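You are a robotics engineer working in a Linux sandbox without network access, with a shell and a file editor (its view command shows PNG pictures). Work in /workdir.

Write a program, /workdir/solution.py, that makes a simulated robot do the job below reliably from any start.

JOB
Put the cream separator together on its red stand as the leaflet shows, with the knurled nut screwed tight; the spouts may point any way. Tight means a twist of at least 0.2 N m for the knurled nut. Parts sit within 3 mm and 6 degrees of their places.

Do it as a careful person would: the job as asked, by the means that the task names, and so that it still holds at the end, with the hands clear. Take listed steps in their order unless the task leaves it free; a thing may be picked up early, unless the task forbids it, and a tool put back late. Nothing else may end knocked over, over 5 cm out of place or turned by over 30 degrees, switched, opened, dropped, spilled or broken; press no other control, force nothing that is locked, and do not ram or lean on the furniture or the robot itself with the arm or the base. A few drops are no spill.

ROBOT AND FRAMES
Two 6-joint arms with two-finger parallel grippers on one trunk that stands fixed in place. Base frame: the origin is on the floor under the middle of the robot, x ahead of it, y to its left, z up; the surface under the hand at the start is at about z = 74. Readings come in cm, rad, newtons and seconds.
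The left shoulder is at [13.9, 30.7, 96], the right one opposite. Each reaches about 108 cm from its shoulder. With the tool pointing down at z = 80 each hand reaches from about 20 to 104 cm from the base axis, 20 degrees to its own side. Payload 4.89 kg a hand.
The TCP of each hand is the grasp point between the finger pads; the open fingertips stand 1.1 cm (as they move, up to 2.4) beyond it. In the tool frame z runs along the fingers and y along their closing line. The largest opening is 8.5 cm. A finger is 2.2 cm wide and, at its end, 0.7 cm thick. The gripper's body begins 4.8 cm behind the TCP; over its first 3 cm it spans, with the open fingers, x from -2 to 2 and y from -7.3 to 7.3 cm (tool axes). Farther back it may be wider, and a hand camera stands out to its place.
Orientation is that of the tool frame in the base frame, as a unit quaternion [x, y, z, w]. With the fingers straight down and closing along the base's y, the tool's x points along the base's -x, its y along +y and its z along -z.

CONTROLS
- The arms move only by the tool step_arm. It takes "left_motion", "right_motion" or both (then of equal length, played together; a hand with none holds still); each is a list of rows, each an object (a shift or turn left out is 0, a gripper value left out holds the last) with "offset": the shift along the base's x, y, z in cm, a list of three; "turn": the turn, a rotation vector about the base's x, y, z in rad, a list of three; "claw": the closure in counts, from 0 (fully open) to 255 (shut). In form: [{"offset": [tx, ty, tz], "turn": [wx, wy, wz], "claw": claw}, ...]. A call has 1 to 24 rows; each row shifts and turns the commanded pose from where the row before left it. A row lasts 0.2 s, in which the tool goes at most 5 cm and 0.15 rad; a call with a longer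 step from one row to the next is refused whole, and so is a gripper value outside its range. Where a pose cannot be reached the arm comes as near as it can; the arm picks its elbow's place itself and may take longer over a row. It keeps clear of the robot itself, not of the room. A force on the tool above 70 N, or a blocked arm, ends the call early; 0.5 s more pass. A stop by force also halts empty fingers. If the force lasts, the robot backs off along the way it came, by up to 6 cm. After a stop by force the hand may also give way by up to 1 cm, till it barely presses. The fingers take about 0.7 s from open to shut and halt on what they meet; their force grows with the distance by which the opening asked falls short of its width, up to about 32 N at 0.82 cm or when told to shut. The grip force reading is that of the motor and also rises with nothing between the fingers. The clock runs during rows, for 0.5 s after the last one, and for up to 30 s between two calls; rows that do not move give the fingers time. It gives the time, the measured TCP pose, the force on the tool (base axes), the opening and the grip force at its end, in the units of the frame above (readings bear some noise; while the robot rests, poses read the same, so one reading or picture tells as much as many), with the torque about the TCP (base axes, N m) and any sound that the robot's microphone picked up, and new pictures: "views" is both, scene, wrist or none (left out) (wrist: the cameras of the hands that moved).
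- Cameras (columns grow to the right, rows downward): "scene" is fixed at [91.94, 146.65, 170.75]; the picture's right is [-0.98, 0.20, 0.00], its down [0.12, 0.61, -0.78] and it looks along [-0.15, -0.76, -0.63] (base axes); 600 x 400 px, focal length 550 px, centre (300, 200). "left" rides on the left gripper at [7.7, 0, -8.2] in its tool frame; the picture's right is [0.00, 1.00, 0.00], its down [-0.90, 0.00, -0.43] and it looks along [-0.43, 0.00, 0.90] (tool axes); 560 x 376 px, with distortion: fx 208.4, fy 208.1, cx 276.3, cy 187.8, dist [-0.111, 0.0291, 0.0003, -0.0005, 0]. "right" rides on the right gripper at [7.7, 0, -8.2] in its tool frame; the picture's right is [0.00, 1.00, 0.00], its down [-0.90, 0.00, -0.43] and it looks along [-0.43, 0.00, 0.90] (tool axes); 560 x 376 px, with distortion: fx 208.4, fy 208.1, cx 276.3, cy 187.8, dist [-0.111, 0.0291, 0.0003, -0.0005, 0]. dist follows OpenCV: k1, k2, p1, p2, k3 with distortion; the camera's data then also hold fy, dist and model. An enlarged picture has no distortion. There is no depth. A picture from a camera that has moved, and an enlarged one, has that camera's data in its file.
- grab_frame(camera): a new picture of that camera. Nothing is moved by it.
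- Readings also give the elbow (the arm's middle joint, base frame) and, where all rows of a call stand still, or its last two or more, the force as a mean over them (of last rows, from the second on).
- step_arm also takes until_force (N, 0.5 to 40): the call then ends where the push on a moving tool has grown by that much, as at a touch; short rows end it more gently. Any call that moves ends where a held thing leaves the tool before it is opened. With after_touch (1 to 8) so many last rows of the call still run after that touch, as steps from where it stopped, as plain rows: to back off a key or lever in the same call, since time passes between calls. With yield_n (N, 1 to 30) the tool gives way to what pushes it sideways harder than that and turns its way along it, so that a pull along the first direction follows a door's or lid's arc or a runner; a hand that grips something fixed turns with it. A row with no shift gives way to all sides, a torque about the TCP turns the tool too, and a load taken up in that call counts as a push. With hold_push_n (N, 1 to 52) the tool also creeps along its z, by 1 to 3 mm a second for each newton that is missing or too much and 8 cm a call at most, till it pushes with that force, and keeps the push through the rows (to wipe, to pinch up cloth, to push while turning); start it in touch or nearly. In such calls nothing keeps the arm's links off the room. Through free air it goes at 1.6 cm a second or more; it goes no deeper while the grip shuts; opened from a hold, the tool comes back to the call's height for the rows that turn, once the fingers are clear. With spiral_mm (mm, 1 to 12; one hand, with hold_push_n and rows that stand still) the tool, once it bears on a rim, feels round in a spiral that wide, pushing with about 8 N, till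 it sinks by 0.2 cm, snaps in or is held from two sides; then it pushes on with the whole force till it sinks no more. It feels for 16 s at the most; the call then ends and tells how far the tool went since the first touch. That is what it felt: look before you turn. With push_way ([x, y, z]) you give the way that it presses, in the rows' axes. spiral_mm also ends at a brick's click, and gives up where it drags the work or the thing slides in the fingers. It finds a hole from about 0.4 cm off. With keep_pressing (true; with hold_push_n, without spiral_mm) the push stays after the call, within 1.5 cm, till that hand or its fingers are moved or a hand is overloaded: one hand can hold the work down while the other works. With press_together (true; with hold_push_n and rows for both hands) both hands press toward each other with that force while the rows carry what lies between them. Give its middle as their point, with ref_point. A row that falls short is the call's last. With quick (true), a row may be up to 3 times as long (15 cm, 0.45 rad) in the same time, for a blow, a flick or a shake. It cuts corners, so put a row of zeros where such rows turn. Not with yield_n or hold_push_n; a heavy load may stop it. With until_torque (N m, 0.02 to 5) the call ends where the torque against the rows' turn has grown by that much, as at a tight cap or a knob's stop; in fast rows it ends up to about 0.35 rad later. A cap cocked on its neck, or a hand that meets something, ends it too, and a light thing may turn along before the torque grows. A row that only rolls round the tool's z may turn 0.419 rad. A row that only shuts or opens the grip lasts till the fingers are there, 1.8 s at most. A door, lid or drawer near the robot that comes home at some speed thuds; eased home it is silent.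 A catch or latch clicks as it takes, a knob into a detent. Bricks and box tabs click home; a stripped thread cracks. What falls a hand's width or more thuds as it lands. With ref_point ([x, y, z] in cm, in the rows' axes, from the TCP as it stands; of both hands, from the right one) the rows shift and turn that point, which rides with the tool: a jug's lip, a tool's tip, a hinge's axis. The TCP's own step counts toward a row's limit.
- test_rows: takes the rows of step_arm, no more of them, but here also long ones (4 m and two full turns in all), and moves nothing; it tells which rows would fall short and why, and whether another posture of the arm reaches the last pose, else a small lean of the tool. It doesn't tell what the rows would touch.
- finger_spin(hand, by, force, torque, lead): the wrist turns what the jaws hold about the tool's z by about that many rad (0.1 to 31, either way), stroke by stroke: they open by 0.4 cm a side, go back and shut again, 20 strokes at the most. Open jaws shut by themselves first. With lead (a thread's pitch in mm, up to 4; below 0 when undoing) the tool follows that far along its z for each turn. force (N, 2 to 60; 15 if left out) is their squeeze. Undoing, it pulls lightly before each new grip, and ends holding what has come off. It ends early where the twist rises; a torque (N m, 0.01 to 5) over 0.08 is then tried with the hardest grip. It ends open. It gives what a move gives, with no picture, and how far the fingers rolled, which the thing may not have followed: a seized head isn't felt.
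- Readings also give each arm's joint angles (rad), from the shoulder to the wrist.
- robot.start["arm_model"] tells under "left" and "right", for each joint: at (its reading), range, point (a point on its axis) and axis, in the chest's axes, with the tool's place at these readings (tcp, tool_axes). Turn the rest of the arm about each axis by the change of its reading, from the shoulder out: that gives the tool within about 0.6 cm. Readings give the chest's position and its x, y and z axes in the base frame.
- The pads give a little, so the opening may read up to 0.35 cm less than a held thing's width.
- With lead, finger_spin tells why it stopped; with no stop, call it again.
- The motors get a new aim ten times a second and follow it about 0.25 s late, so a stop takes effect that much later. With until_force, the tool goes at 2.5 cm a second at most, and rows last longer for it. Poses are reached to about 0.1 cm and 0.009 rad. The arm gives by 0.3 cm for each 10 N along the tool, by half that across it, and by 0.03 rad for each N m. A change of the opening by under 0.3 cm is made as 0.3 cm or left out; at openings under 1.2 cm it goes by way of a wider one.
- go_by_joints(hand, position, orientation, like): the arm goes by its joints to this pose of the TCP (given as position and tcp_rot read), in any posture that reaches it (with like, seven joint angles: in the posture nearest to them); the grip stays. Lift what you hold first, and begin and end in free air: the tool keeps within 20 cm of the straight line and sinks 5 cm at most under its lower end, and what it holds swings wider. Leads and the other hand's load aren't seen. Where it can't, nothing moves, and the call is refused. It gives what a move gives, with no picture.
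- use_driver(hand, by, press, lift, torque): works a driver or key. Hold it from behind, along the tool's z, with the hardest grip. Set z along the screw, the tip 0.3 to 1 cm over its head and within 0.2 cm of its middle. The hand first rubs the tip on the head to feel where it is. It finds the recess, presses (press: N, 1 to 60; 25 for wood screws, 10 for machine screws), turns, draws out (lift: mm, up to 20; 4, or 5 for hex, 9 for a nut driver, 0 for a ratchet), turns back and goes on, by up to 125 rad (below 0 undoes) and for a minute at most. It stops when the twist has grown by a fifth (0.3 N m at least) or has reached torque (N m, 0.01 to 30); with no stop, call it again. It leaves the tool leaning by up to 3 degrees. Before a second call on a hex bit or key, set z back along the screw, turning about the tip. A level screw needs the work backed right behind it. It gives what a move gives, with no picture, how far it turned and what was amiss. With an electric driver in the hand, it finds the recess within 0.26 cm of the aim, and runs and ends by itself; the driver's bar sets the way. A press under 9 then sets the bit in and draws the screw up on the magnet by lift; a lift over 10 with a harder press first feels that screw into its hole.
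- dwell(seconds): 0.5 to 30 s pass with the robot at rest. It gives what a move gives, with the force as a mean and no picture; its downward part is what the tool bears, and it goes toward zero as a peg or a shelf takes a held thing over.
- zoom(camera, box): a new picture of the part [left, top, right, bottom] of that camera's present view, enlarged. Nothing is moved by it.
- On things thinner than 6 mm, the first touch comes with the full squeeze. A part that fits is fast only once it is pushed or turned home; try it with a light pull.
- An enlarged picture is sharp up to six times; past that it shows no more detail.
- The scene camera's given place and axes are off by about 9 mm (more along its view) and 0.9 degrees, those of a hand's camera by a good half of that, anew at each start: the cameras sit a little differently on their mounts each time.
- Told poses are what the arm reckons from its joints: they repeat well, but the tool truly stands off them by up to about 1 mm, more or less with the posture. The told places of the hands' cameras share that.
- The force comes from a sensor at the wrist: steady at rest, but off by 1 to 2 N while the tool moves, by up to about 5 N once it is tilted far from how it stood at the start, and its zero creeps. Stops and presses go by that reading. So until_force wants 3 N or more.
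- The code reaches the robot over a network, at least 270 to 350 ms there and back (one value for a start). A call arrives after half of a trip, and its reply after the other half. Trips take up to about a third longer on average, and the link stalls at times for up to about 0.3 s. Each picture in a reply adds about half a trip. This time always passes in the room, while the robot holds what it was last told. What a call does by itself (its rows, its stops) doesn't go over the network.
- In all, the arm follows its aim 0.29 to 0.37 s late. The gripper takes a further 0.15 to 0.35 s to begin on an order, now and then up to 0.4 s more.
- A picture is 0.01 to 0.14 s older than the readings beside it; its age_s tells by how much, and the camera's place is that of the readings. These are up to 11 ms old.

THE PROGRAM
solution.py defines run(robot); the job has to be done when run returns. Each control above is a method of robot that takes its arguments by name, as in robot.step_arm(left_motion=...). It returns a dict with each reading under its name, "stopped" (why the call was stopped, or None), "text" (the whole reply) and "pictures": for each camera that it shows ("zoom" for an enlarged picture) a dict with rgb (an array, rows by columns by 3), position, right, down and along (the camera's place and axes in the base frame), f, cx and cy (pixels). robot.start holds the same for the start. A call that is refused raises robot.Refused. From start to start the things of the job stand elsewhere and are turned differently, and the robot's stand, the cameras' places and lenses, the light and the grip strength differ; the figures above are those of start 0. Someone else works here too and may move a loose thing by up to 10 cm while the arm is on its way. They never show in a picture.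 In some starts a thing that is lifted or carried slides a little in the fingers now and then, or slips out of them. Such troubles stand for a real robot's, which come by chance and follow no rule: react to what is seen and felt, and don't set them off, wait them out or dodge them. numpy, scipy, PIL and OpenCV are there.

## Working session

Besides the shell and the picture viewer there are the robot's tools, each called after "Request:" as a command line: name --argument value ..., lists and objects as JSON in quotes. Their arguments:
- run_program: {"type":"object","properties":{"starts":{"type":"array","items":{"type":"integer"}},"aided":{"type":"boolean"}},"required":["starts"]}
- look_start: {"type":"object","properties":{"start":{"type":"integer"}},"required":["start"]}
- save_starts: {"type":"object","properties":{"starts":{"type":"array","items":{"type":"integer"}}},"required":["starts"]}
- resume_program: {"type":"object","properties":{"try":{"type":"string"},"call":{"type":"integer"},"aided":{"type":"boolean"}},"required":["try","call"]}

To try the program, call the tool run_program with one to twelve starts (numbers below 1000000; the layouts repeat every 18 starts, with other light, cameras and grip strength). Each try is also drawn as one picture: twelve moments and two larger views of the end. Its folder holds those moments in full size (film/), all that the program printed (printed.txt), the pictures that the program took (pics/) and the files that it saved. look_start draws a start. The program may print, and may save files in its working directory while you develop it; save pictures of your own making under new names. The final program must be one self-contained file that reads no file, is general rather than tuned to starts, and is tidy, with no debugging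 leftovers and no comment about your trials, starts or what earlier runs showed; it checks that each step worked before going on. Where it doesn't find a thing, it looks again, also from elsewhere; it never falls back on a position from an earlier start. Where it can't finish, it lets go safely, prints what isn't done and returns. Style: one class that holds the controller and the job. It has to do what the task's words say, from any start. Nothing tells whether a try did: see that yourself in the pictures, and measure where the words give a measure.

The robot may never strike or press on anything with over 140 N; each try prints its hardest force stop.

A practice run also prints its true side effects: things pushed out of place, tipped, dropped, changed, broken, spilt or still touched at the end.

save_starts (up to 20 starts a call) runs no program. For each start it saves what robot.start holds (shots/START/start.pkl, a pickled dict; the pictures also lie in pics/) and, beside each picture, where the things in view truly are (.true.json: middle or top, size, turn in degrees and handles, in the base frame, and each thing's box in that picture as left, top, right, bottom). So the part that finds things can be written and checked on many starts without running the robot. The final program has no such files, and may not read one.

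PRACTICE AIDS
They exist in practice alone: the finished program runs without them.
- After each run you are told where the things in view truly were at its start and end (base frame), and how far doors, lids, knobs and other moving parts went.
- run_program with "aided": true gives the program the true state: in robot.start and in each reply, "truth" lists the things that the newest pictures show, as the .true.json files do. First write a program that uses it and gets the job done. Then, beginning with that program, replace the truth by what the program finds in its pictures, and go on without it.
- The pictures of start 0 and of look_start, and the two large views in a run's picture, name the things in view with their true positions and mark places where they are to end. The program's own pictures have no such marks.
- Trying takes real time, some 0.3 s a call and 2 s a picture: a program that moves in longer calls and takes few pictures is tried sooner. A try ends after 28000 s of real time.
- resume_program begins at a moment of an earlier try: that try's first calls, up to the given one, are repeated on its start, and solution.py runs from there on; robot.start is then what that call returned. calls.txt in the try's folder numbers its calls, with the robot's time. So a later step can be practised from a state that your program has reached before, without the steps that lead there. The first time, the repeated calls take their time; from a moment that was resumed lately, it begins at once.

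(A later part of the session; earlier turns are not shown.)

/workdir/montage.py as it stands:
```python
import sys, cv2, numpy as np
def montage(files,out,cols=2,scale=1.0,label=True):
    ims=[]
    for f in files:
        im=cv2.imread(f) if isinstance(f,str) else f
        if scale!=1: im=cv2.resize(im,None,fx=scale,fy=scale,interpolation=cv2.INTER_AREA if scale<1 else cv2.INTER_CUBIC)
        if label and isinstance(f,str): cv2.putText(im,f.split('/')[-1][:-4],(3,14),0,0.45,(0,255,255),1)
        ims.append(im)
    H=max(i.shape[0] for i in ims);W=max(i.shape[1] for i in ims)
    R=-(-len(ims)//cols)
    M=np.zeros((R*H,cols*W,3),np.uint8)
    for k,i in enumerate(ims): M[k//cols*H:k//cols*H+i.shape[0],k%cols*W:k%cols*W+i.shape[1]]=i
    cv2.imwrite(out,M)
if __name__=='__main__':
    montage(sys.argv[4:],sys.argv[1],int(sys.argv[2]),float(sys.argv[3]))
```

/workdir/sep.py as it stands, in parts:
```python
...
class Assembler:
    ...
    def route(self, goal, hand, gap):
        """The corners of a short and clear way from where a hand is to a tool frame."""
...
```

Request:
run_program --starts '[0,8,9,10,1,5,3,4,7,11,12,13]' --aided true

```text
start 0: the program ran to its end; ended at 737 s after 391 calls; force stops 0; side effects: sep plug is still touched; picture: runs/011_start0/film.png
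truly, at the start (base frame, cm): bowl bottom middle [57.4, 40.1, 78.6], turned -145.0 degrees; rubber ring middle [61.5, 5.4, 76.1], turned -134.0 degrees; skimming disc middle [42.2, 26.6, 77.5], turned -135.0 degrees; skimming disc middle [36.2, 20.6, 77.5], turned -135.0 degrees; skimming disc middle [30.2, 14.5, 77.5], turned -135.0 degrees; skimming disc middle [48.2, 20.7, 77.5], turned -135.0 degrees; skimming disc middle [42.2, 14.6, 77.5], turned -135.0 degrees; necked disc middle [36.3, 8.6, 78.2], turned -135.0 degrees; bowl hood middle [62.9, 21.2, 77.6], turned -120.0 degrees; skim milk spout middle [108.9, 44.1, 77.5], turned -140.0 degrees; cream spout middle [85.5, 40.4, 75.6], turned 42.0 degrees; float chamber middle [77.0, 56.8, 76.3], turned -142.0 degrees; float middle [66.0, 44.8, 75.4], turned -146.0 degrees; milk tank middle [90.5, 67.5, 77.9], turned -135.0 degrees; tap plug middle [49.9, 0.2, 79.5], turned -109.0 degrees; knurled nut middle [59.0, -7.2, 74.6], turned -169.0 degrees
truly, at the end (base frame, cm): bowl bottom middle [57.4, 40.1, 78.6], turned -145.0 degrees; rubber ring middle [61.5, 5.4, 76.1], turned -134.0 degrees; skimming disc middle [42.2, 26.6, 77.5], turned -135.0 degrees; skimming disc middle [36.2, 20.6, 77.5], turned -135.0 degrees; skimming disc middle [30.2, 14.5, 77.5], turned -135.0 degrees; skimming disc middle [48.2, 20.7, 77.5], turned -135.0 degrees; skimming disc middle [42.2, 14.6, 77.5], turned -135.0 degrees; necked disc middle [36.3, 8.6, 78.2], turned -135.0 degrees; bowl hood middle [62.9, 21.2, 77.6], turned -120.0 degrees; skim milk spout middle [67.9, 30.6, 85.6], turned -127.0 degrees; cream spout middle [71.4, 34.5, 90.1], turned 42.0 degrees; float chamber middle [69.5, 32.9, 93.4], turned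 -133.0 degrees; float middle [69.5, 33.0, 94.0], turned -150.0 degrees; milk tank middle [69.0, 32.9, 106.8], turned -133.0 degrees; tap plug middle [69.4, 32.7, 110.1], turned -109.0 degrees; knurled nut middle [59.0, -7.2, 74.6], turned -169.0 degrees
Trying again: the tap plug does not go down onto its seat
Trying again: the tap plug does not go down onto its seat
Trying again: the tap plug does not go down onto its seat
Trying again: the tap plug does not go down onto its seat
Trying again: the tap plug does not go down onto its seat
Trying again: the tap plug does not go down onto its seat
Trying again: the tap plug does not go down onto its seat
Not finished: the tap plug could not be fitted. Not fitted: skimming disc, skimming disc, necked disc, bowl hood, knurled nut, skim milk spout, cream spout, float chamber, float, milk tank, tap plug.

start 8: the program ran to its end; ended at 1212 s after 648 calls; force stops 0; side effects: sep plug is still touched; picture: runs/011_start8/film.png
truly, at the start (base frame, cm): bowl bottom middle [50.4, 30.8, 78.6], turned -118.0 degrees; rubber ring middle [59.0, 5.6, 76.1], turned -122.0 degrees; skimming disc middle [44.0, 21.2, 77.5], turned -135.0 degrees; skimming disc middle [37.9, 15.3, 77.5], turned -135.0 degrees; skimming disc middle [31.8, 9.3, 77.5], turned -135.0 degrees; skimming disc middle [49.9, 15.2, 77.5], turned -135.0 degrees; skimming disc middle [43.9, 9.2, 77.5], turned -135.0 degrees; necked disc middle [37.8, 3.3, 78.2], turned -135.0 degrees; bowl hood middle [61.7, 22.2, 77.6], turned -124.0 degrees; skim milk spout middle [111.0, 48.1, 77.5], turned -135.0 degrees; cream spout middle [87.6, 45.2, 75.6], turned 45.0 degrees; float chamber middle [75.1, 52.9, 76.3], turned -126.0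 degrees; float middle [65.8, 41.9, 75.4], turned -118.0 degrees; milk tank middle [93.3, 65.1, 77.9], turned -138.0 degrees; tap plug middle [49.8, 0.4, 79.5], turned -121.0 degrees; knurled nut middle [61.6, -13.6, 74.6], turned -99.0 degrees
truly, at the end (base frame, cm): bowl bottom middle [50.4, 30.8, 78.6], turned -118.0 degrees; rubber ring middle [59.0, 5.6, 76.1], turned -122.0 degrees; skimming disc middle [44.0, 21.2, 77.5], turned -135.0 degrees; skimming disc middle [37.9, 15.3, 77.5], turned -135.0 degrees; skimming disc middle [31.8, 9.3, 77.5], turned -135.0 degrees; skimming disc middle [49.9, 15.2, 77.5], turned -135.0 degrees; skimming disc middle [43.9, 9.2, 77.5], turned -135.0 degrees; necked disc middle [37.8, 3.3, 78.2], turned -135.0 degrees; bowl hood middle [61.7, 22.2, 77.6], turned -124.0 degrees; skim milk spout middle [68.1, 30.4, 85.6], turned -122.0 degrees; cream spout middle [71.4, 34.6, 90.1], turned 44.0 degrees; float chamber middle [69.7, 32.8, 93.4], turned -113.0 degrees; float middle [69.6, 32.7, 94.0], turned -121.0 degrees; milk tank middle [69.6, 32.7, 107.2], turned -136.0 degrees; tap plug middle [69.6, 32.7, 110.2], turned -119.0 degrees; knurled nut middle [61.6, -13.6, 74.6], turned -99.0 degrees
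Trying again: the float does not go down onto its seat
Trying again: the float does not go down onto its seat
Trying again: the float does not go down onto its seat
Trying again: the float does not go down onto its seat
Trying again: the float does not go down onto its seat
Trying again: the float does not go down onto its seat
Trying again: the tap plug does not go down onto its seat
Trying again: the tap plug does not go down onto its seat
Trying again: the tap plug does not go down onto its seat
Trying again: the tap plug does not go down onto its seat
Trying again: the tap plug does not go down onto its seat
Trying again: the tap plug does not go down onto its seat
Trying again: the tap plug does not go down onto its seat
Not finished: the tap plug could not be fitted. Not fitted: skimming disc, skimming disc, necked disc, bowl hood, knurled nut, skim milk spout, cream spout, float chamber, float, milk tank, tap plug.

start 9: the program ran to its end; ended at 125 s after 70 calls; force stops 0; side effects: none; picture: runs/011_start9/film.png
truly, at the start (base frame, cm): bowl bottom middle [53.8, 35.5, 78.6], turned -150.0 degrees; rubber ring middle [56.3, 5.5, 76.1], turned -132.0 degrees; skimming disc middle [41.3, 23.8, 77.5], turned -124.0 degrees; skimming disc middle [36.5, 16.8, 77.5], turned -124.0 degrees; skimming disc middle [31.7, 9.8, 77.5], turned -124.0 degrees; skimming disc middle [48.3, 19.0, 77.5], turned -124.0 degrees; skimming disc middle [43.5, 12.0, 77.5], turned -124.0 degrees; necked disc middle [38.7, 5.0, 78.2], turned -124.0 degrees; bowl hood middle [64.4, 21.4, 77.6], turned -156.0 degrees; skim milk spout middle [110.2, 41.7, 77.5], turned -104.0 degrees; cream spout middle [85.1, 46.6, 75.6], turned 46.0 degrees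; float chamber middle [72.2, 54.1, 76.3], turned -132.0 degrees; float middle [62.8, 42.4, 75.4], turned -111.0 degrees; milk tank middle [91.4, 67.2, 77.9], turned -131.0 degrees; tap plug middle [49.0, -3.2, 79.5], turned -155.0 degrees; knurled nut middle [52.7, -15.1, 74.6], turned -169.0 degrees
truly, at the end (base frame, cm): bowl bottom middle [53.8, 35.5, 78.6], turned -150.0 degrees; rubber ring middle [56.3, 5.5, 76.1], turned -132.0 degrees; skimming disc middle [41.3, 23.8, 77.5], turned -124.0 degrees; skimming disc middle [36.5, 16.8, 77.5], turned -124.0 degrees; skimming disc middle [31.7, 9.8, 77.5], turned -124.0 degrees; skimming disc middle [48.3, 19.0, 77.5], turned -124.0 degrees; skimming disc middle [43.5, 12.0, 77.5], turned -124.0 degrees; necked disc middle [38.7, 5.0, 78.2], turned -124.0 degrees; bowl hood middle [64.4, 21.4, 77.6], turned -156.0 degrees; skim milk spout middle [70.4, 28.9, 85.1], turned -106.0 degrees; cream spout middle [85.1, 46.6, 75.6], turned 46.0 degrees; float chamber middle [72.2, 54.1, 76.3], turned -132.0 degrees; float middle [62.8, 42.4, 75.4], turned -111.0 degrees; milk tank middle [91.4, 67.2, 77.9], turned -131.0 degrees; tap plug middle [49.0, -3.2, 79.5], turned -155.0 degrees; knurled nut middle [52.7, -15.1, 74.6], turned -169.0 degrees
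Trying again: the skim milk spout is out of reach
Trying again: the skim milk spout is out of reach
Trying again: the skim milk spout is out of reach
Trying again: the skim milk spout is out of reach
Trying again: the skim milk spout is out of reach
Trying again: the skim milk spout is out of reach
Not finished: the skim milk spout could not be fitted. Not fitted: bowl bottom, rubber ring, skimming disc, skimming disc, skimming disc, skimming disc, skimming disc, necked disc, bowl hood, knurled nut, skim milk spout, cream spout, float chamber, float, milk tank, tap plug.

start 10: the program ran to its end; ended at 254 s after 124 calls; force stops 0; side effects: none; picture: runs/011_start10/film.png
truly, at the start (base frame, cm): bowl bottom middle [54.1, 32.6, 78.6], turned -137.0 degrees; rubber ring middle [61.2, 8.1, 76.1], turned -141.0 degrees; skimming disc middle [42.7, 23.2, 77.5], turned -131.0 degrees; skimming disc middle [37.2, 16.8, 77.5], turned -131.0 degrees; skimming disc middle [31.7, 10.4, 77.5], turned -131.0 degrees; skimming disc middle [49.2, 17.7, 77.5], turned -131.0 degrees; skimming disc middle [43.6, 11.3, 77.5], turned -131.0 degrees; necked disc middle [38.1, 4.8, 78.2], turned -131.0 degrees; bowl hood middle [60.3, 22.3, 77.6], turned -133.0 degrees; skim milk spout middle [110.7, 47.2, 77.5], turned -123.0 degrees; cream spout middle [85.1, 43.6, 75.6], turned 50.0 degrees; float chamber middle [74.3, 53.2, 76.3], turned -132.0 degrees; float middle [64.0, 43.7, 75.4], turned -126.0 degrees; milk tank middle [97.6, 61.0, 77.9], turned -130.0 degrees; tap plug middle [53.2, -1.5, 79.5], turned -171.0 degrees; knurled nut middle [63.9, -6.3, 74.6], turned -109.0 degrees
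truly, at the end (base frame, cm): bowl bottom middle [54.1, 32.6, 78.6], turned -137.0 degrees; rubber ring middle [61.2, 8.1, 76.1], turned -141.0 degrees; skimming disc middle [42.7, 23.2, 77.5], turned -131.0 degrees; skimming disc middle [37.2, 16.8, 77.5], turned -131.0 degrees; skimming disc middle [31.7, 10.4, 77.5], turned -131.0 degrees; skimming disc middle [49.2, 17.7, 77.5], turned -131.0 degrees; skimming disc middle [43.6, 11.3, 77.5], turned -131.0 degrees; necked disc middle [38.1, 4.8, 78.2], turned -131.0 degrees; bowl hood middle [60.3, 22.3, 77.6], turned -133.0 degrees; skim milk spout middle [68.0, 30.4, 85.6], turned -124.0 degrees; cream spout middle [70.7, 35.1, 90.1], turned 66.0 degrees; float chamber middle [69.8, 32.8, 93.4], turned -117.0 degrees; float middle [69.6, 32.8, 94.0], turned -126.0 degrees; milk tank middle [69.8, 32.8, 99.0], turned -129.0 degrees; tap plug middle [69.7, 32.9, 101.7], turned -171.0 degrees; knurled nut middle [63.9, -6.3, 74.6], turned -109.0 degrees
The separator is put together.

start 1: the program ran to its end; ended at 325 s after 135 calls; force stops 0; side effects: none; picture: runs/011_start1/film.png
truly, at the start (base frame, cm): bowl bottom middle [54.4, 38.6, 78.6], turned -129.0 degrees; rubber ring middle [62.0, 2.9, 76.1], turned -128.0 degrees; skimming disc middle [41.3, 22.7, 77.5], turned -127.0 degrees; skimming disc middle [36.1, 15.9, 77.5], turned -127.0 degrees; skimming disc middle [31.0, 9.1, 77.5], turned -127.0 degrees; skimming disc middle [48.0, 17.5, 77.5], turned -127.0 degrees; skimming disc middle [42.9, 10.8, 77.5], turned -127.0 degrees; necked disc middle [37.7, 4.0, 78.2], turned -127.0 degrees; bowl hood middle [59.3, 27.3, 77.6], turned -137.0 degrees; skim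 milk spout middle [109.8, 44.3, 77.5], turned -156.0 degrees; cream spout middle [87.6, 45.2, 75.6], turned 45.0 degrees; float chamber middle [74.0, 53.7, 76.3], turned -120.0 degrees; float middle [65.7, 43.9, 75.4], turned -132.0 degrees; milk tank middle [91.7, 67.3, 77.9], turned -135.0 degrees; tap plug middle [54.5, -3.7, 79.5], turned -99.0 degrees; knurled nut middle [63.7, -13.8, 74.6], turned -97.0 degrees
truly, at the end (base frame, cm): bowl bottom middle [69.6, 32.9, 87.1], turned -131.0 degrees; rubber ring middle [69.6, 32.9, 83.0], turned -127.0 degrees; skimming disc middle [41.3, 22.7, 77.5], turned -127.0 degrees; skimming disc middle [36.1, 15.9, 77.5], turned -127.0 degrees; skimming disc middle [31.0, 9.1, 77.5], turned -127.0 degrees; skimming disc middle [48.0, 17.5, 77.5], turned -127.0 degrees; skimming disc middle [42.9, 10.8, 77.5], turned -127.0 degrees; necked disc middle [37.7, 4.0, 78.2], turned -127.0 degrees; bowl hood middle [69.6, 32.9, 86.8], turned -139.0 degrees; skim milk spout middle [109.8, 44.3, 77.5], turned -156.0 degrees; cream spout middle [87.6, 45.2, 75.6], turned 45.0 degrees; float chamber middle [74.0, 53.7, 76.3], turned -120.0 degrees; float middle [65.7, 43.9, 75.4], turned -132.0 degrees; milk tank middle [91.7, 67.3, 77.9], turned -135.0 degrees; tap plug middle [54.5, -3.7, 79.5], turned -99.0 degrees; knurled nut middle [69.6, 32.9, 91.0], turned -113.0 degrees
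The separator is put together.

start 5: the program ran to its end; ended at 296 s after 118 calls; force stops 0; side effects: none; picture: runs/011_start5/film.png
truly, at the start (base frame, cm): bowl bottom middle [52.8, 32.1, 78.6], turned -108.0 degrees; rubber ring middle [60.4, 2.0, 76.1], turned -130.0 degrees; skimming disc middle [41.7, 21.2, 77.5], turned -131.0 degrees; skimming disc middle [36.1, 14.8, 77.5], turned -131.0 degrees; skimming disc middle [30.6, 8.3, 77.5], turned -131.0 degrees; skimming disc middle [48.1, 15.7, 77.5], turned -131.0 degrees; skimming disc middle [42.6, 9.2, 77.5], turned -131.0 degrees; necked disc middle [37.0, 2.8, 78.2], turned -131.0 degrees; bowl hood middle [64.0, 22.3, 77.6], turned -141.0 degrees; skim milk spout middle [106.4, 53.1, 77.5], turned -136.0 degrees; cream spout middle [84.7, 40.0, 75.6], turned 49.0 degrees; float chamber middle [77.2, 55.5, 76.3], turned -139.0 degrees; float middle [57.5, 42.8, 75.4], turned -118.0 degrees; milk tank middle [92.3, 66.1, 77.9], turned -133.0 degrees; tap plug middle [50.3, -3.6, 79.5], turned -104.0 degrees; knurled nut middle [61.5, -14.5, 74.6], turned -141.0 degrees
truly, at the end (base frame, cm): bowl bottom middle [69.6, 32.9, 87.1], turned -94.0 degrees; rubber ring middle [69.6, 32.9, 83.0], turned -127.0 degrees; skimming disc middle [41.7, 21.2, 77.5], turned -131.0 degrees; skimming disc middle [36.1, 14.8, 77.5], turned -131.0 degrees; skimming disc middle [30.6, 8.3, 77.5], turned -131.0 degrees; skimming disc middle [48.1, 15.7, 77.5], turned -131.0 degrees; skimming disc middle [42.6, 9.2, 77.5], turned -131.0 degrees; necked disc middle [37.0, 2.8, 78.2], turned -131.0 degrees; bowl hood middle [69.5, 32.9, 86.8], turned -141.0 degrees; skim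 milk spout middle [106.4, 53.1, 77.5], turned -136.0 degrees; cream spout middle [84.7, 40.0, 75.6], turned 49.0 degrees; float chamber middle [77.2, 55.5, 76.3], turned -139.0 degrees; float middle [57.5, 42.8, 75.4], turned -118.0 degrees; milk tank middle [92.3, 66.1, 77.9], turned -133.0 degrees; tap plug middle [50.3, -3.6, 79.5], turned -104.0 degrees; knurled nut middle [69.6, 32.9, 91.0], turned -142.0 degrees
The separator is put together.

start 3: the program ran to its end; ended at 35 s after 24 calls; force stops 0; side effects: none; picture: runs/011_start3/film.png
truly, at the start (base frame, cm): bowl bottom middle [60.6, -14.4, 78.6], turned -174.0 degrees; rubber ring middle [46.9, -34.3, 76.1], turned 175.0 degrees; skimming disc middle [48.5, -14.4, 77.5], turned 174.0 degrees; skimming disc middle [40.1, -13.5, 77.5], turned 174.0 degrees; skimming disc middle [31.6, -12.7, 77.5], turned 174.0 degrees; skimming disc middle [47.7, -22.8, 77.5], turned 174.0 degrees; skimming disc middle [39.3, -22.0, 77.5], turned 174.0 degrees; necked disc middle [30.8, -21.2, 78.2], turned 174.0 degrees; bowl hood middle [59.8, -34.0, 77.6], turned -157.0 degrees; skim milk spout middle [109.6, -50.7, 77.5], turned 176.0 degrees; cream spout middle [91.8, -32.7, 75.6], turned 7.0 degrees; float chamber middle [93.4, -14.8, 76.3], turned -174.0 degrees; float middle [77.4, -16.2, 75.4], turned -147.0 degrees; milk tank middle [111.6, -21.3, 77.9], turned 176.0 degrees; tap plug middle [33.9, -40.8, 79.5], turned -158.0 degrees; knurled nut middle [39.8, -51.5, 74.6], turned 150.0 degrees
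truly, at the end (base frame, cm): bowl bottom middle [60.6, -14.4, 78.6], turned -174.0 degrees; rubber ring middle [46.9, -34.3, 76.1], turned 175.0 degrees; skimming disc middle [48.5, -14.4, 77.5], turned 174.0 degrees; skimming disc middle [40.1, -13.5, 77.5], turned 174.0 degrees; skimming disc middle [31.6, -12.7, 77.5], turned 174.0 degrees; skimming disc middle [47.7, -22.8, 77.5], turned 174.0 degrees; skimming disc middle [39.3, -22.0, 77.5], turned 174.0 degrees; necked disc middle [30.8, -21.2, 78.2], turned 174.0 degrees; bowl hood middle [59.8, -34.0, 77.6], turned -157.0 degrees; skim milk spout middle [109.6, -50.7, 77.5], turned 176.0 degrees; cream spout middle [91.8, -32.7, 75.6], turned 7.0 degrees; float chamber middle [93.4, -14.8, 76.3], turned -174.0 degrees; float middle [77.4, -16.2, 75.4], turned -147.0 degrees; milk tank middle [111.6, -21.3, 77.9], turned 176.0 degrees; tap plug middle [33.9, -40.8, 79.5], turned -158.0 degrees; knurled nut middle [39.8, -51.5, 74.6], turned 150.0 degrees
Not finished: there is no clear way for the right hand. Not fitted: bowl bottom, rubber ring, skimming disc, skimming disc, skimming disc, skimming disc, skimming disc, necked disc, bowl hood, knurled nut, skim milk spout, cream spout, float chamber, float, milk tank, tap plug.

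start 4: the program ran to its end; ended at 314 s after 126 calls; force stops 0; side effects: none; picture: runs/011_start4/film.png
truly, at the start (base frame, cm): bowl bottom middle [60.5, -15.5, 78.6], turned -156.0 degrees; rubber ring middle [44.8, -39.7, 76.1], turned -177.0 degrees; skimming disc middle [46.6, -15.5, 77.5], turned 176.0 degrees; skimming disc middle [38.1, -14.9, 77.5], turned 176.0 degrees; skimming disc middle [29.6, -14.4, 77.5], turned 176.0 degrees; skimming disc middle [46.1, -23.9, 77.5], turned 176.0 degrees; skimming disc middle [37.6, -23.4, 77.5], turned 176.0 degrees; necked disc middle [29.1, -22.9, 78.2], turned 176.0 degrees; bowl hood middle [59.3, -30.7, 77.6], turned -178.0 degrees; skim milk spout middle [108.0, -50.8, 77.5], turned -162.0 degrees; cream spout middle [90.5, -29.3, 75.6], turned 4.0 degrees; float chamber middle [91.9, -13.5, 76.3], turned 170.0 degrees; float middle [76.7, -16.0, 75.4], turned 169.0 degrees; milk tank middle [112.1, -27.1, 77.9], turned 179.0 degrees; tap plug middle [34.8, -33.0, 79.5], turned -155.0 degrees; knurled nut middle [42.8, -58.6, 74.6], turned -176.0 degrees
truly, at the end (base frame, cm): bowl bottom middle [72.5, -26.0, 87.1], turned -149.0 degrees; rubber ring middle [72.6, -25.9, 83.0], turned -153.0 degrees; skimming disc middle [46.6, -15.5, 77.5], turned 176.0 degrees; skimming disc middle [38.1, -14.9, 77.5], turned 176.0 degrees; skimming disc middle [29.6, -14.4, 77.5], turned 176.0 degrees; skimming disc middle [46.1, -23.9, 77.5], turned 176.0 degrees; skimming disc middle [37.6, -23.4, 77.5], turned 176.0 degrees; necked disc middle [29.1, -22.9, 78.2], turned 176.0 degrees; bowl hood middle [72.6, -25.9, 86.8], turned -173.0 degrees; skim milk spout middle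 [108.0, -50.8, 77.5], turned -162.0 degrees; cream spout middle [90.5, -29.3, 75.6], turned 4.0 degrees; float chamber middle [91.9, -13.5, 76.3], turned 170.0 degrees; float middle [76.7, -16.0, 75.4], turned 169.0 degrees; milk tank middle [112.1, -27.1, 77.9], turned 179.0 degrees; tap plug middle [34.8, -33.0, 79.5], turned -155.0 degrees; knurled nut middle [72.5, -26.0, 91.0], turned -175.0 degrees
Trying again: the fingers did not close on the bowl bottom
Trying again: the bowl bottom is not where it was
The separator is put together.

start 7: the program ran to its end; ended at 282 s after 152 calls; force stops 0; side effects: none; picture: runs/011_start7/film.png
truly, at the start (base frame, cm): bowl bottom middle [58.6, -11.2, 78.6], turned -172.0 degrees; rubber ring middle [45.9, -36.6, 76.1], turned -178.0 degrees; skimming disc middle [43.5, -13.1, 77.5], turned -180.0 degrees; skimming disc middle [35.0, -13.1, 77.5], turned -180.0 degrees; skimming disc middle [26.5, -13.1, 77.5], turned -180.0 degrees; skimming disc middle [43.6, -21.6, 77.5], turned -180.0 degrees; skimming disc middle [35.1, -21.6, 77.5], turned -180.0 degrees; necked disc middle [26.6, -21.6, 78.2], turned -180.0 degrees; bowl hood middle [56.7, -24.5, 77.6], turned -151.0 degrees; skim milk spout middle [108.5, -51.9, 77.5], turned -159.0 degrees; cream spout middle [93.0, -32.2, 75.6], turned -6.0 degrees; float chamber middle [92.1, -14.0, 76.3], turned -169.0 degrees; float middle [78.6, -9.8, 75.4], turned -179.0 degrees; milk tank middle [111.4, -21.5, 77.9], turned -177.0 degrees; tap plug middle [31.8, -31.2, 79.5], turned 159.0 degrees; knurled nut middle [35.8, -49.7, 74.6], turned -144.0 degrees
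truly, at the end (base frame, cm): bowl bottom middle [58.6, -11.2, 78.6], turned -172.0 degrees; rubber ring middle [45.9, -36.6, 76.1], turned -178.0 degrees; skimming disc middle [43.5, -13.1, 77.5], turned -180.0 degrees; skimming disc middle [35.0, -13.1, 77.5], turned -180.0 degrees; skimming disc middle [26.5, -13.1, 77.5], turned -180.0 degrees; skimming disc middle [43.6, -21.6, 77.5], turned -180.0 degrees; skimming disc middle [35.1, -21.6, 77.5], turned -180.0 degrees; necked disc middle [26.6, -21.6, 78.2], turned -180.0 degrees; bowl hood middle [56.7, -24.5, 77.6], turned -151.0 degrees; skim milk spout middle [108.5, -51.9, 77.5], turned -159.0 degrees; cream spout middle [74.9, -25.7, 83.7], turned 5.0 degrees; float chamber middle [88.8, -35.6, 76.3], turned -176.0 degrees; float middle [88.3, -35.7, 75.5], turned 25.0 degrees; milk tank middle [75.3, -35.9, 81.8], turned -161.0 degrees; knurled nut middle [35.8, -49.7, 74.6], turned -144.0 degrees; separator leaflet middle [73.7, -52.1, 87.3], turned 179.0 degrees
Trying again: the tap plug is not where it was
Not finished: the tap plug is nowhere to be seen. Not fitted: skimming disc, skimming disc, skimming disc, necked disc, bowl hood, knurled nut, skim milk spout, cream spout, float chamber, float, milk tank, tap plug.

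start 11: the program ran to its end; ended at 687 s after 287 calls; force stops 0; side effects: none; picture: runs/011_start11/film.png
truly, at the start (base frame, cm): bowl bottom middle [53.8, 33.5, 78.6], turned -121.0 degrees; rubber ring middle [61.0, 3.6, 76.1], turned -156.0 degrees; skimming disc middle [45.1, 23.1, 77.5], turned -132.0 degrees; skimming disc middle [39.4, 16.8, 77.5], turned -132.0 degrees; skimming disc middle [33.7, 10.4, 77.5], turned -132.0 degrees; skimming disc middle [51.4, 17.4, 77.5], turned -132.0 degrees; skimming disc middle [45.7, 11.1, 77.5], turned -132.0 degrees; necked disc middle [40.0, 4.7, 78.2], turned -132.0 degrees; bowl hood middle [62.5, 22.5, 77.6], turned -111.0 degrees; skim milk spout middle [107.1, 44.5, 77.5], turned -139.0 degrees; cream spout middle [87.6, 45.2, 75.6], turned 45.0 degrees; float chamber middle [73.9, 53.9, 76.3], turned -123.0 degrees; float middle [63.8, 43.6, 75.4], turned -116.0 degrees; milk tank middle [93.3, 64.4, 77.9], turned -135.0 degrees; tap plug middle [50.8, -5.8, 79.5], turned -173.0 degrees; knurled nut middle [42.6, -9.0, 74.6], turned -139.0 degrees
truly, at the end (base frame, cm): bowl hood middle [69.7, 32.9, 86.8], turned -108.0 degrees; skim milk spout middle [68.1, 30.4, 85.6], turned -122.0 degrees; cream spout middle [71.3, 34.7, 90.1], turned 46.0 degrees; float chamber middle [69.6, 32.8, 93.4], turned -137.0 degrees; float middle [69.6, 32.7, 94.0], turned -116.0 degrees; milk tank middle [69.6, 32.8, 99.0], turned -129.0 degrees; tap plug middle [69.7, 32.8, 101.1], turned -173.0 degrees; separator leaflet middle [87.0, 19.5, 87.3], turned -137.0 degrees
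The separator is put together.

start 12: the program ran to its end; ended at 1012 s after 490 calls; force stops 0; side effects: none; picture: runs/011_start12/film.png
truly, at the start (base frame, cm): bowl bottom middle [53.6, 36.7, 78.6], turned -155.0 degrees; rubber ring middle [59.9, 4.0, 76.1], turned -146.0 degrees; skimming disc middle [44.7, 23.4, 77.5], turned -139.0 degrees; skimming disc middle [38.2, 17.9, 77.5], turned -139.0 degrees; skimming disc middle [31.8, 12.3, 77.5], turned -139.0 degrees; skimming disc middle [50.2, 17.0, 77.5], turned -139.0 degrees; skimming disc middle [43.8, 11.4, 77.5], turned -139.0 degrees; necked disc middle [37.4, 5.9, 78.2], turned -139.0 degrees; bowl hood middle [65.5, 20.5, 77.6], turned -155.0 degrees; skim milk spout middle [110.3, 47.4, 77.5], turned -138.0 degrees; cream spout middle [86.6, 43.1, 75.6], turned 48.0 degrees; float chamber middle [75.2, 53.5, 76.3], turned -152.0 degrees; float middle [68.2, 43.2, 75.4], turned -126.0 degrees; milk tank middle [91.4, 67.9, 77.9], turned -131.0 degrees; tap plug middle [50.7, -0.1, 79.5], turned -132.0 degrees; knurled nut middle [44.0, -8.0, 74.6], turned -142.0 degrees
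truly, at the end (base frame, cm): bowl hood middle [69.7, 33.0, 86.8], turned -160.0 degrees; skim milk spout middle [67.1, 31.5, 85.6], turned -153.0 degrees; cream spout middle [72.0, 33.8, 90.1], turned 22.0 degrees; float chamber middle [69.9, 32.8, 93.4], turned -162.0 degrees; float middle [69.8, 33.0, 94.0], turned -117.0 degrees; milk tank middle [69.9, 32.8, 99.0], turned -129.0 degrees; tap plug middle [69.9, 32.8, 101.7], turned -133.0 degrees; separator leaflet middle [88.4, 17.8, 87.3], turned -139.0 degrees
Trying again: the float does not go down onto its seat
Trying again: the float does not go down onto its seat
Trying again: the float does not go down onto its seat
Trying again: the float does not go down onto its seat
Trying again: the float does not go down onto its seat
The separator is put together.

start 13: the program ran to its end; ended at 650 s after 278 calls; force stops 0; side effects: none; picture: runs/011_start13/film.png
truly, at the start (base frame, cm): bowl bottom middle [54.4, 33.2, 78.6], turned -117.0 degrees; rubber ring middle [58.8, 5.8, 76.1], turned -138.0 degrees; skimming disc middle [42.1, 20.9, 77.5], turned -134.0 degrees; skimming disc middle [36.1, 14.8, 77.5], turned -134.0 degrees; skimming disc middle [30.2, 8.7, 77.5], turned -134.0 degrees; skimming disc middle [48.2, 15.0, 77.5], turned -134.0 degrees; skimming disc middle [42.2, 8.9, 77.5], turned -134.0 degrees; necked disc middle [36.3, 2.8, 78.2], turned -134.0 degrees; bowl hood middle [65.1, 17.0, 77.6], turned -117.0 degrees; skim milk spout middle [111.2, 41.9, 77.5], turned -109.0 degrees; cream spout middle [86.0, 41.4, 75.6], turned 52.0 degrees; float chamber middle [76.8, 53.4, 76.3], turned -138.0 degrees; float middle [66.3, 45.4, 75.4], turned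 -162.0 degrees; milk tank middle [90.8, 67.6, 77.9], turned -131.0 degrees; tap plug middle [45.8, -1.9, 79.5], turned -139.0 degrees; knurled nut middle [64.1, -10.5, 74.6], turned -159.0 degrees
truly, at the end (base frame, cm): bowl hood middle [69.6, 33.0, 86.8], turned -117.0 degrees; skim milk spout middle [68.6, 30.2, 85.6], turned -112.0 degrees; cream spout middle [71.6, 34.5, 90.1], turned 38.0 degrees; float chamber middle [69.7, 32.9, 93.4], turned -152.0 degrees; float middle [69.6, 32.9, 94.0], turned -162.0 degrees; milk tank middle [69.7, 32.8, 99.0], turned -133.0 degrees; tap plug middle [69.7, 32.9, 101.8], turned -139.0 degrees; separator leaflet middle [88.2, 16.5, 87.3], turned -134.0 degrees
The separator is put together.
```

```bash
cd /workdir
for n in 0 8 10 11 12 13; do echo "== $n"; sed -n '/ADD tap plug/,$p' runs/011_start$n/log.txt | grep -v 'grip \|PRINT' | cut -c1-165 | sed -n '4,11p'; done
```

```text
== 0
112   224    play l 1 [49.97  0.24 84.97] F -0.3 0.7 0.4 T -0.04 -0.06 0.02 gap 1.8 
115   231    fit tap plug q0.70 [ 69.62  33.05 105.51] d [-0.18  0.06  0.03] tilt [-0.3  0.9] TRUE [69.7 33. ] [105.4, 115.0] tilt 1 yaw -108.0
118   238    play l 19 force=5 [ 69.67  32.93 108.28] F 0.0 0.2 0.8 T -0.08 0.01 0.0 gap 1.8 | STOP row 9 (left hand): the force on the tool cha
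118   238   lowered True foot over table 24.15 seat 21.70
120   240    fit tap plug q0.72 [ 69.73  33.   105.39] d [ 0.03 -0.04 -0.02] tilt [ 0.1 -0.3] TRUE [69.7 32.9] [105.4, 114.9] tilt 1 yaw -108.0
123   247    play l 19 force=5 [ 69.66  32.91 107.9 ] F 0.1 -0.4 0.8 T 0.0 -0.05 0.0 gap 1.8 | STOP row 9 (left hand): the force on the tool cha
123   247   lowered True foot over table 23.75 seat 21.70
125   249    fit tap plug q0.70 [ 69.62  33.12 105.42] d [-0.02  0.06 -0.  ] tilt [0.2 0.4] TRUE [69.6 33. ] [105.4, 114.9] tilt 0 yaw -109.0
== 8
370   680    play l 1 [49.9   0.36 84.85] F 0.0 0.1 0.3 T -0.04 0.02 0.01 gap 1.79 
373   687    fit tap plug q0.67 [ 69.67  32.92 105.58] d [-0.14  0.04  0.07] tilt [0.6 0.5] TRUE [69.7 32.9] [105.5, 115.0] tilt 0 yaw -121.0
376   695    play l 20 force=5 [ 69.72  32.94 107.79] F 0.2 0.8 1.3 T -0.1 0.07 0.01 gap 1.79 | STOP row 10 (left hand): the force on the tool ch
376   695   lowered True foot over table 23.82 seat 21.70
378   697    fit tap plug q0.69 [ 70.11  32.73 105.6 ] d [ 0.33 -0.16  0.11] tilt [-1.2 -2.9] TRUE [69.7 32.9] [105.4, 114.9] tilt 1 yaw -121.0
381   704    play l 20 force=5 [ 69.96  32.98 107.87] F 0.3 0.4 -1.8 T -0.03 0.02 0.0 gap 1.79 | STOP row 10 (left hand): the force on the tool ch
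381   704   lowered True foot over table 24.00 seat 21.70
383   706    fit tap plug q0.68 [ 69.76  32.93 105.59] d [-0.    0.01 -0.  ] tilt [-0.2 -0. ] TRUE [69.6 33. ] [105.4, 115.0] tilt 3 yaw -121.0
== 10
114   233    play l 1 [53.25 -1.53 84.88] F 0.0 0.4 0.6 T -0.04 0.0 0.01 gap 1.81 
117   240    fit tap plug q0.67 [ 69.53  33.03 105.68] d [-0.09  0.03  0.03] tilt [0.6 1.1] TRUE [69.7 33. ] [105.6, 115.1] tilt 0 yaw -171.0
120   248    play l 20 force=5 [ 69.64  32.93 106.99] F 0.0 -0.2 -0.4 T -0.05 -0.02 0.01 gap 1.81 | STOP row 11 (left hand): the force on the tool ch
120   248   lowered True foot over table 22.96 seat 21.70
122   250    fit tap plug q0.52 [69.73 32.87 96.06] d [0.07 0.   0.37] tilt [0.5 1.7] TRUE [69.7 32.9] [96.9, 106.4] tilt 1 yaw -171.0
124   253    fit tap plug q0.39 [69.59 32.72 95.83] d [-0.07 -0.14  0.14] tilt [-0.7  1.8] TRUE [69.7 32.9] [96.9, 106.4] tilt 1 yaw -171.0
124   253    fit tap plug q0.70 [69.69 32.67 96.89] d [ 0.02 -0.19  0.21] tilt [-1.7 -0.5] TRUE [69.7 32.9] [96.9, 106.4] tilt 1 yaw -171.0
124   253   inspect tap plug True miss [ 0.02 -0.19  1.21]
== 11
280   669    play l 1 [50.69 -5.8  84.94] F 0.5 0.3 1.1 T -0.04 0.08 0.02 gap 1.78 
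284   678    fit tap plug q0.74 [ 69.52  32.86 105.66] d [-0.09 -0.01  0.11] tilt [-0.   0.2] TRUE [69.7 32.8] [105.6, 115.1] tilt 0 yaw -173.0
285   684    play l 20 force=5 [ 69.52  32.89 106.44] F 0.9 0.5 2.0 T -0.07 0.13 -0.01 gap 1.78 | STOP row 14 (left hand): the force on the tool ch
285   684   lowered True foot over table 22.40 seat 21.70
287   686    fit tap plug q0.68 [69.57 32.89 96.3 ] d [0.03 0.02 0.59] tilt [-0.1  0.8] TRUE [69.7 32.8] [96.3, 105.8] tilt 0 yaw -173.0
287   686   inspect tap plug True miss [0.03 0.02 0.59]
287   686 END
== 12
480   992    play l 1 [50.81 -0.07 84.92] F 0.5 0.0 -0.3 T 0.01 0.09 0.02 gap 1.8 
483  1000    fit tap plug q0.70 [ 69.63  32.86 105.54] d [-0.27 -0.   -0.03] tilt [-0.5  0.9] TRUE [69.7 32.9] [105.4, 114.9] tilt 0 yaw -132.0
486  1007    play l 20 force=5 [ 69.93  32.8  107.08] F 1.2 -0.6 -0.4 T 0.05 0.1 0.02 gap 1.8 | STOP row 11 (left hand): the force on the tool ch
486  1007   lowered True foot over table 22.93 seat 21.70
488  1010    fit tap plug q0.55 [70.02 32.88 96.16] d [ 0.17 -0.02  0.47] tilt [0.2 1.7] TRUE [69.9 32.8] [96.9, 106.5] tilt 1 yaw -133.0
490  1012    fit tap plug q0.43 [70.12 33.   95.87] d [0.26 0.09 0.18] tilt [ 1.  -0.1] TRUE [69.9 32.8] [96.9, 106.5] tilt 1 yaw -133.0
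490  1012    fit tap plug q0.75 [69.95 32.7  96.93] d [ 0.09 -0.2   0.24] tilt [-1.  -0.2] TRUE [69.9 32.8] [96.9, 106.5] tilt 1 yaw -133.0
490  1012   inspect tap plug True miss [ 0.09 -0.2   1.24]
== 13
267   629    play l 1 [45.96 -1.85 84.95] F 0.3 -1.4 0.5 T 0.24 0.05 0.0 gap 1.82 
271   638    fit tap plug q0.70 [ 69.36  33.08 105.64] d [-0.3   0.14  0.04] tilt [0.  2.1] TRUE [69.5 32.9] [105.5, 115.1] tilt 1 yaw -139.0
274   645    play l 20 force=5 [ 69.72  32.88 107.18] F 0.7 -2.1 1.2 T 0.28 0.11 0.01 gap 1.82 | STOP row 11 (left hand): the force on the tool ch
274   645   lowered True foot over table 23.06 seat 21.70
276   647    fit tap plug q0.58 [69.85 32.92 96.23] d [ 0.13 -0.08  0.52] tilt [1.1 1.9] TRUE [69.7 32.9] [97.0, 106.5] tilt 1 yaw -139.0
278   650    fit tap plug q0.48 [69.92 32.91 95.9 ] d [ 0.21 -0.09  0.2 ] tilt [-0.2  0.4] TRUE [69.7 32.9] [97.0, 106.5] tilt 1 yaw -139.0
278   650    fit tap plug q0.71 [69.8  32.91 97.02] d [ 0.08 -0.09  0.32] tilt [-0.5 -0.3] TRUE [69.7 32.9] [97.0, 106.5] tilt 1 yaw -139.0
278   650   inspect tap plug True miss [ 0.08 -0.09  1.32]
```

```bash
cd /workdir; for n in 8 12 13; do echo "== $n"; sed -n '/ADD float$/,/ADD milk/p' runs/011_start$n/log.txt | grep -v 'grip \|PRINT' | cut -c1-165 | sed -n '2,12p'; done; python3 montage.py tmp/a.png 3 0.75 $(ls runs/011_start0/f*tapplug* | head -3) $(ls runs/011_start11/f*tapplug* | tail -2) $(ls runs/011_start13/f*tapplug* | tail -1) $(ls runs/011_start12/f*_float.png | head -3)
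```

```text
== 8
 81   157    fit float q0.68 [65.88 41.84 73.98] d [-0.05  0.12 -0.02] tilt [ 0. -0.] TRUE [65.8 41.9] [74.0, 76.8] tilt 0 yaw -118.0
 83   162    play l 4 force=8 [65.66 42.57 78.  ] F 1.0 1.0 0.3 T -0.11 0.13 -0.14 gap 3.2 
 84   164    play l 1 [65.66 42.58 78.  ] F 0.9 0.9 0.2 T -0.1 0.1 -0.13 gap 1.36 
 87   171    fit float q0.77 [69.76 32.86 98.49] d [ 0.05 -0.03  0.26] tilt [-0.   0.9] TRUE [69.7 32.9] [98.2, 101.1] tilt 1 yaw -118.0
 90   178    play l 15 force=5 [69.49 33.67 96.6 ] F 0.7 1.1 0.8 T -0.14 0.08 -0.07 gap 1.36 | STOP row 13 (left hand): the force on the tool ch
 90   178   lowered True foot over table 18.85 seat 18.50
 92   180    fit float q0.75 [69.73 32.91 98.18] d [-0.05  0.06 -0.01] tilt [0.8 0.6] TRUE [69.7 32.9] [97.9, 100.7] tilt 0 yaw -118.0
 95   187    play l 15 force=5 [69.49 33.74 96.61] F 0.3 0.1 1.0 T 0.02 0.09 -0.07 gap 1.36 | STOP row 11 (left hand): the force on the tool ch
 95   187   lowered True foot over table 18.86 seat 18.50
 97   189    fit float q0.74 [69.77 32.93 98.24] d [-0.03 -0.02  0.06] tilt [-3.   0.2] TRUE [69.7 33. ] [97.9, 100.8] tilt 1 yaw -118.0
100   196    play l 15 force=5 [69.58 33.55 96.7 ] F 0.3 1.3 0.4 T -0.12 0.06 -0.08 gap 1.36 | STOP row 11 (left hand): the force on the tool ch
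== 12
241   570    fit float q0.66 [68.18 43.23 73.98] d [-0.08  0.13 -0.01] tilt [0. 0.] TRUE [68.2 43.2] [74.0, 76.8] tilt 0 yaw -126.0
243   575    play l 4 force=8 [68.2  44.01 78.12] F 0.3 -1.3 1.0 T 0.24 0.06 -0.02 gap 3.19 
244   577    play l 1 [68.2  44.01 78.09] F 0.3 -1.4 0.9 T 0.25 0.06 -0.02 gap 1.36 
247   584    fit float q0.75 [69.98 32.68 98.27] d [ 0.13 -0.21  0.08] tilt [-0.2 -1. ] TRUE [69.9 32.7] [97.9, 100.9] tilt 2 yaw -123.0
250   591    play l 15 force=5 [69.95 33.98 96.88] F 0.8 -1.2 0.7 T 0.21 0.12 -0.07 gap 1.36 | STOP row 12 (left hand): the force on the tool ch
250   591   lowered True foot over table 18.83 seat 18.50
252   593    fit float q0.80 [69.93 32.99 98.18] d [-0.05  0.03  0.06] tilt [0.4 0.3] TRUE [69.9 33. ] [97.9, 100.8] tilt 0 yaw -123.0
253   598    play l 15 force=5 [69.9  33.95 96.85] F 0.6 -1.3 0.8 T 0.18 0.1 -0.06 gap 1.36 | STOP row 12 (left hand): the force on the tool ch
253   598   lowered True foot over table 18.86 seat 18.50
255   599    fit float q0.81 [69.94 32.97 98.15] d [ 0.01 -0.03  0.03] tilt [0.7 0.3] TRUE [69.9 33. ] [97.8, 100.7] tilt 0 yaw -123.0
258   606    play l 15 force=5 [70.02 34.04 96.82] F 0.6 -1.2 0.9 T 0.23 0.1 -0.05 gap 1.36 | STOP row 11 (left hand): the force on the tool ch
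== 13
238   566    fit float q0.79 [66.48 45.46 74.  ] d [ 0.21 -0.03 -0.01] tilt [ 0. -0.] TRUE [66.3 45.4] [74.0, 76.8] tilt 0 yaw -162.0
240   570    play l 4 force=8 [66.5  45.44 77.83] F 0.8 -1.4 0.5 T 0.22 0.12 0.0 gap 3.17 
241   572    play l 1 [66.5  45.42 77.83] F 0.6 -1.4 0.3 T 0.2 0.1 0.0 gap 1.35 
244   580    fit float q0.75 [69.93 33.08 98.2 ] d [0.08 0.03 0.  ] tilt [-0.6 -0.1] TRUE [69.7 33.1] [98.2, 101.1] tilt 1 yaw -162.0
247   588    play l 15 force=5 [69.77 32.98 96.45] F 0.7 -1.7 1.0 T 0.23 0.09 0.0 gap 1.35 | STOP row 14 (left hand): the force on the tool ch
247   588   lowered True foot over table 18.61 seat 18.50
249   590    fit float q0.84 [69.75 33.08 92.61] d [-0.09  0.05  0.1 ] tilt [1.2 0.3] TRUE [69.6 33. ] [92.6, 95.4] tilt 0 yaw -162.0
249   590   inspect float True miss [-0.09  0.05  0.1 ]
249   590 ADD milk tank
```

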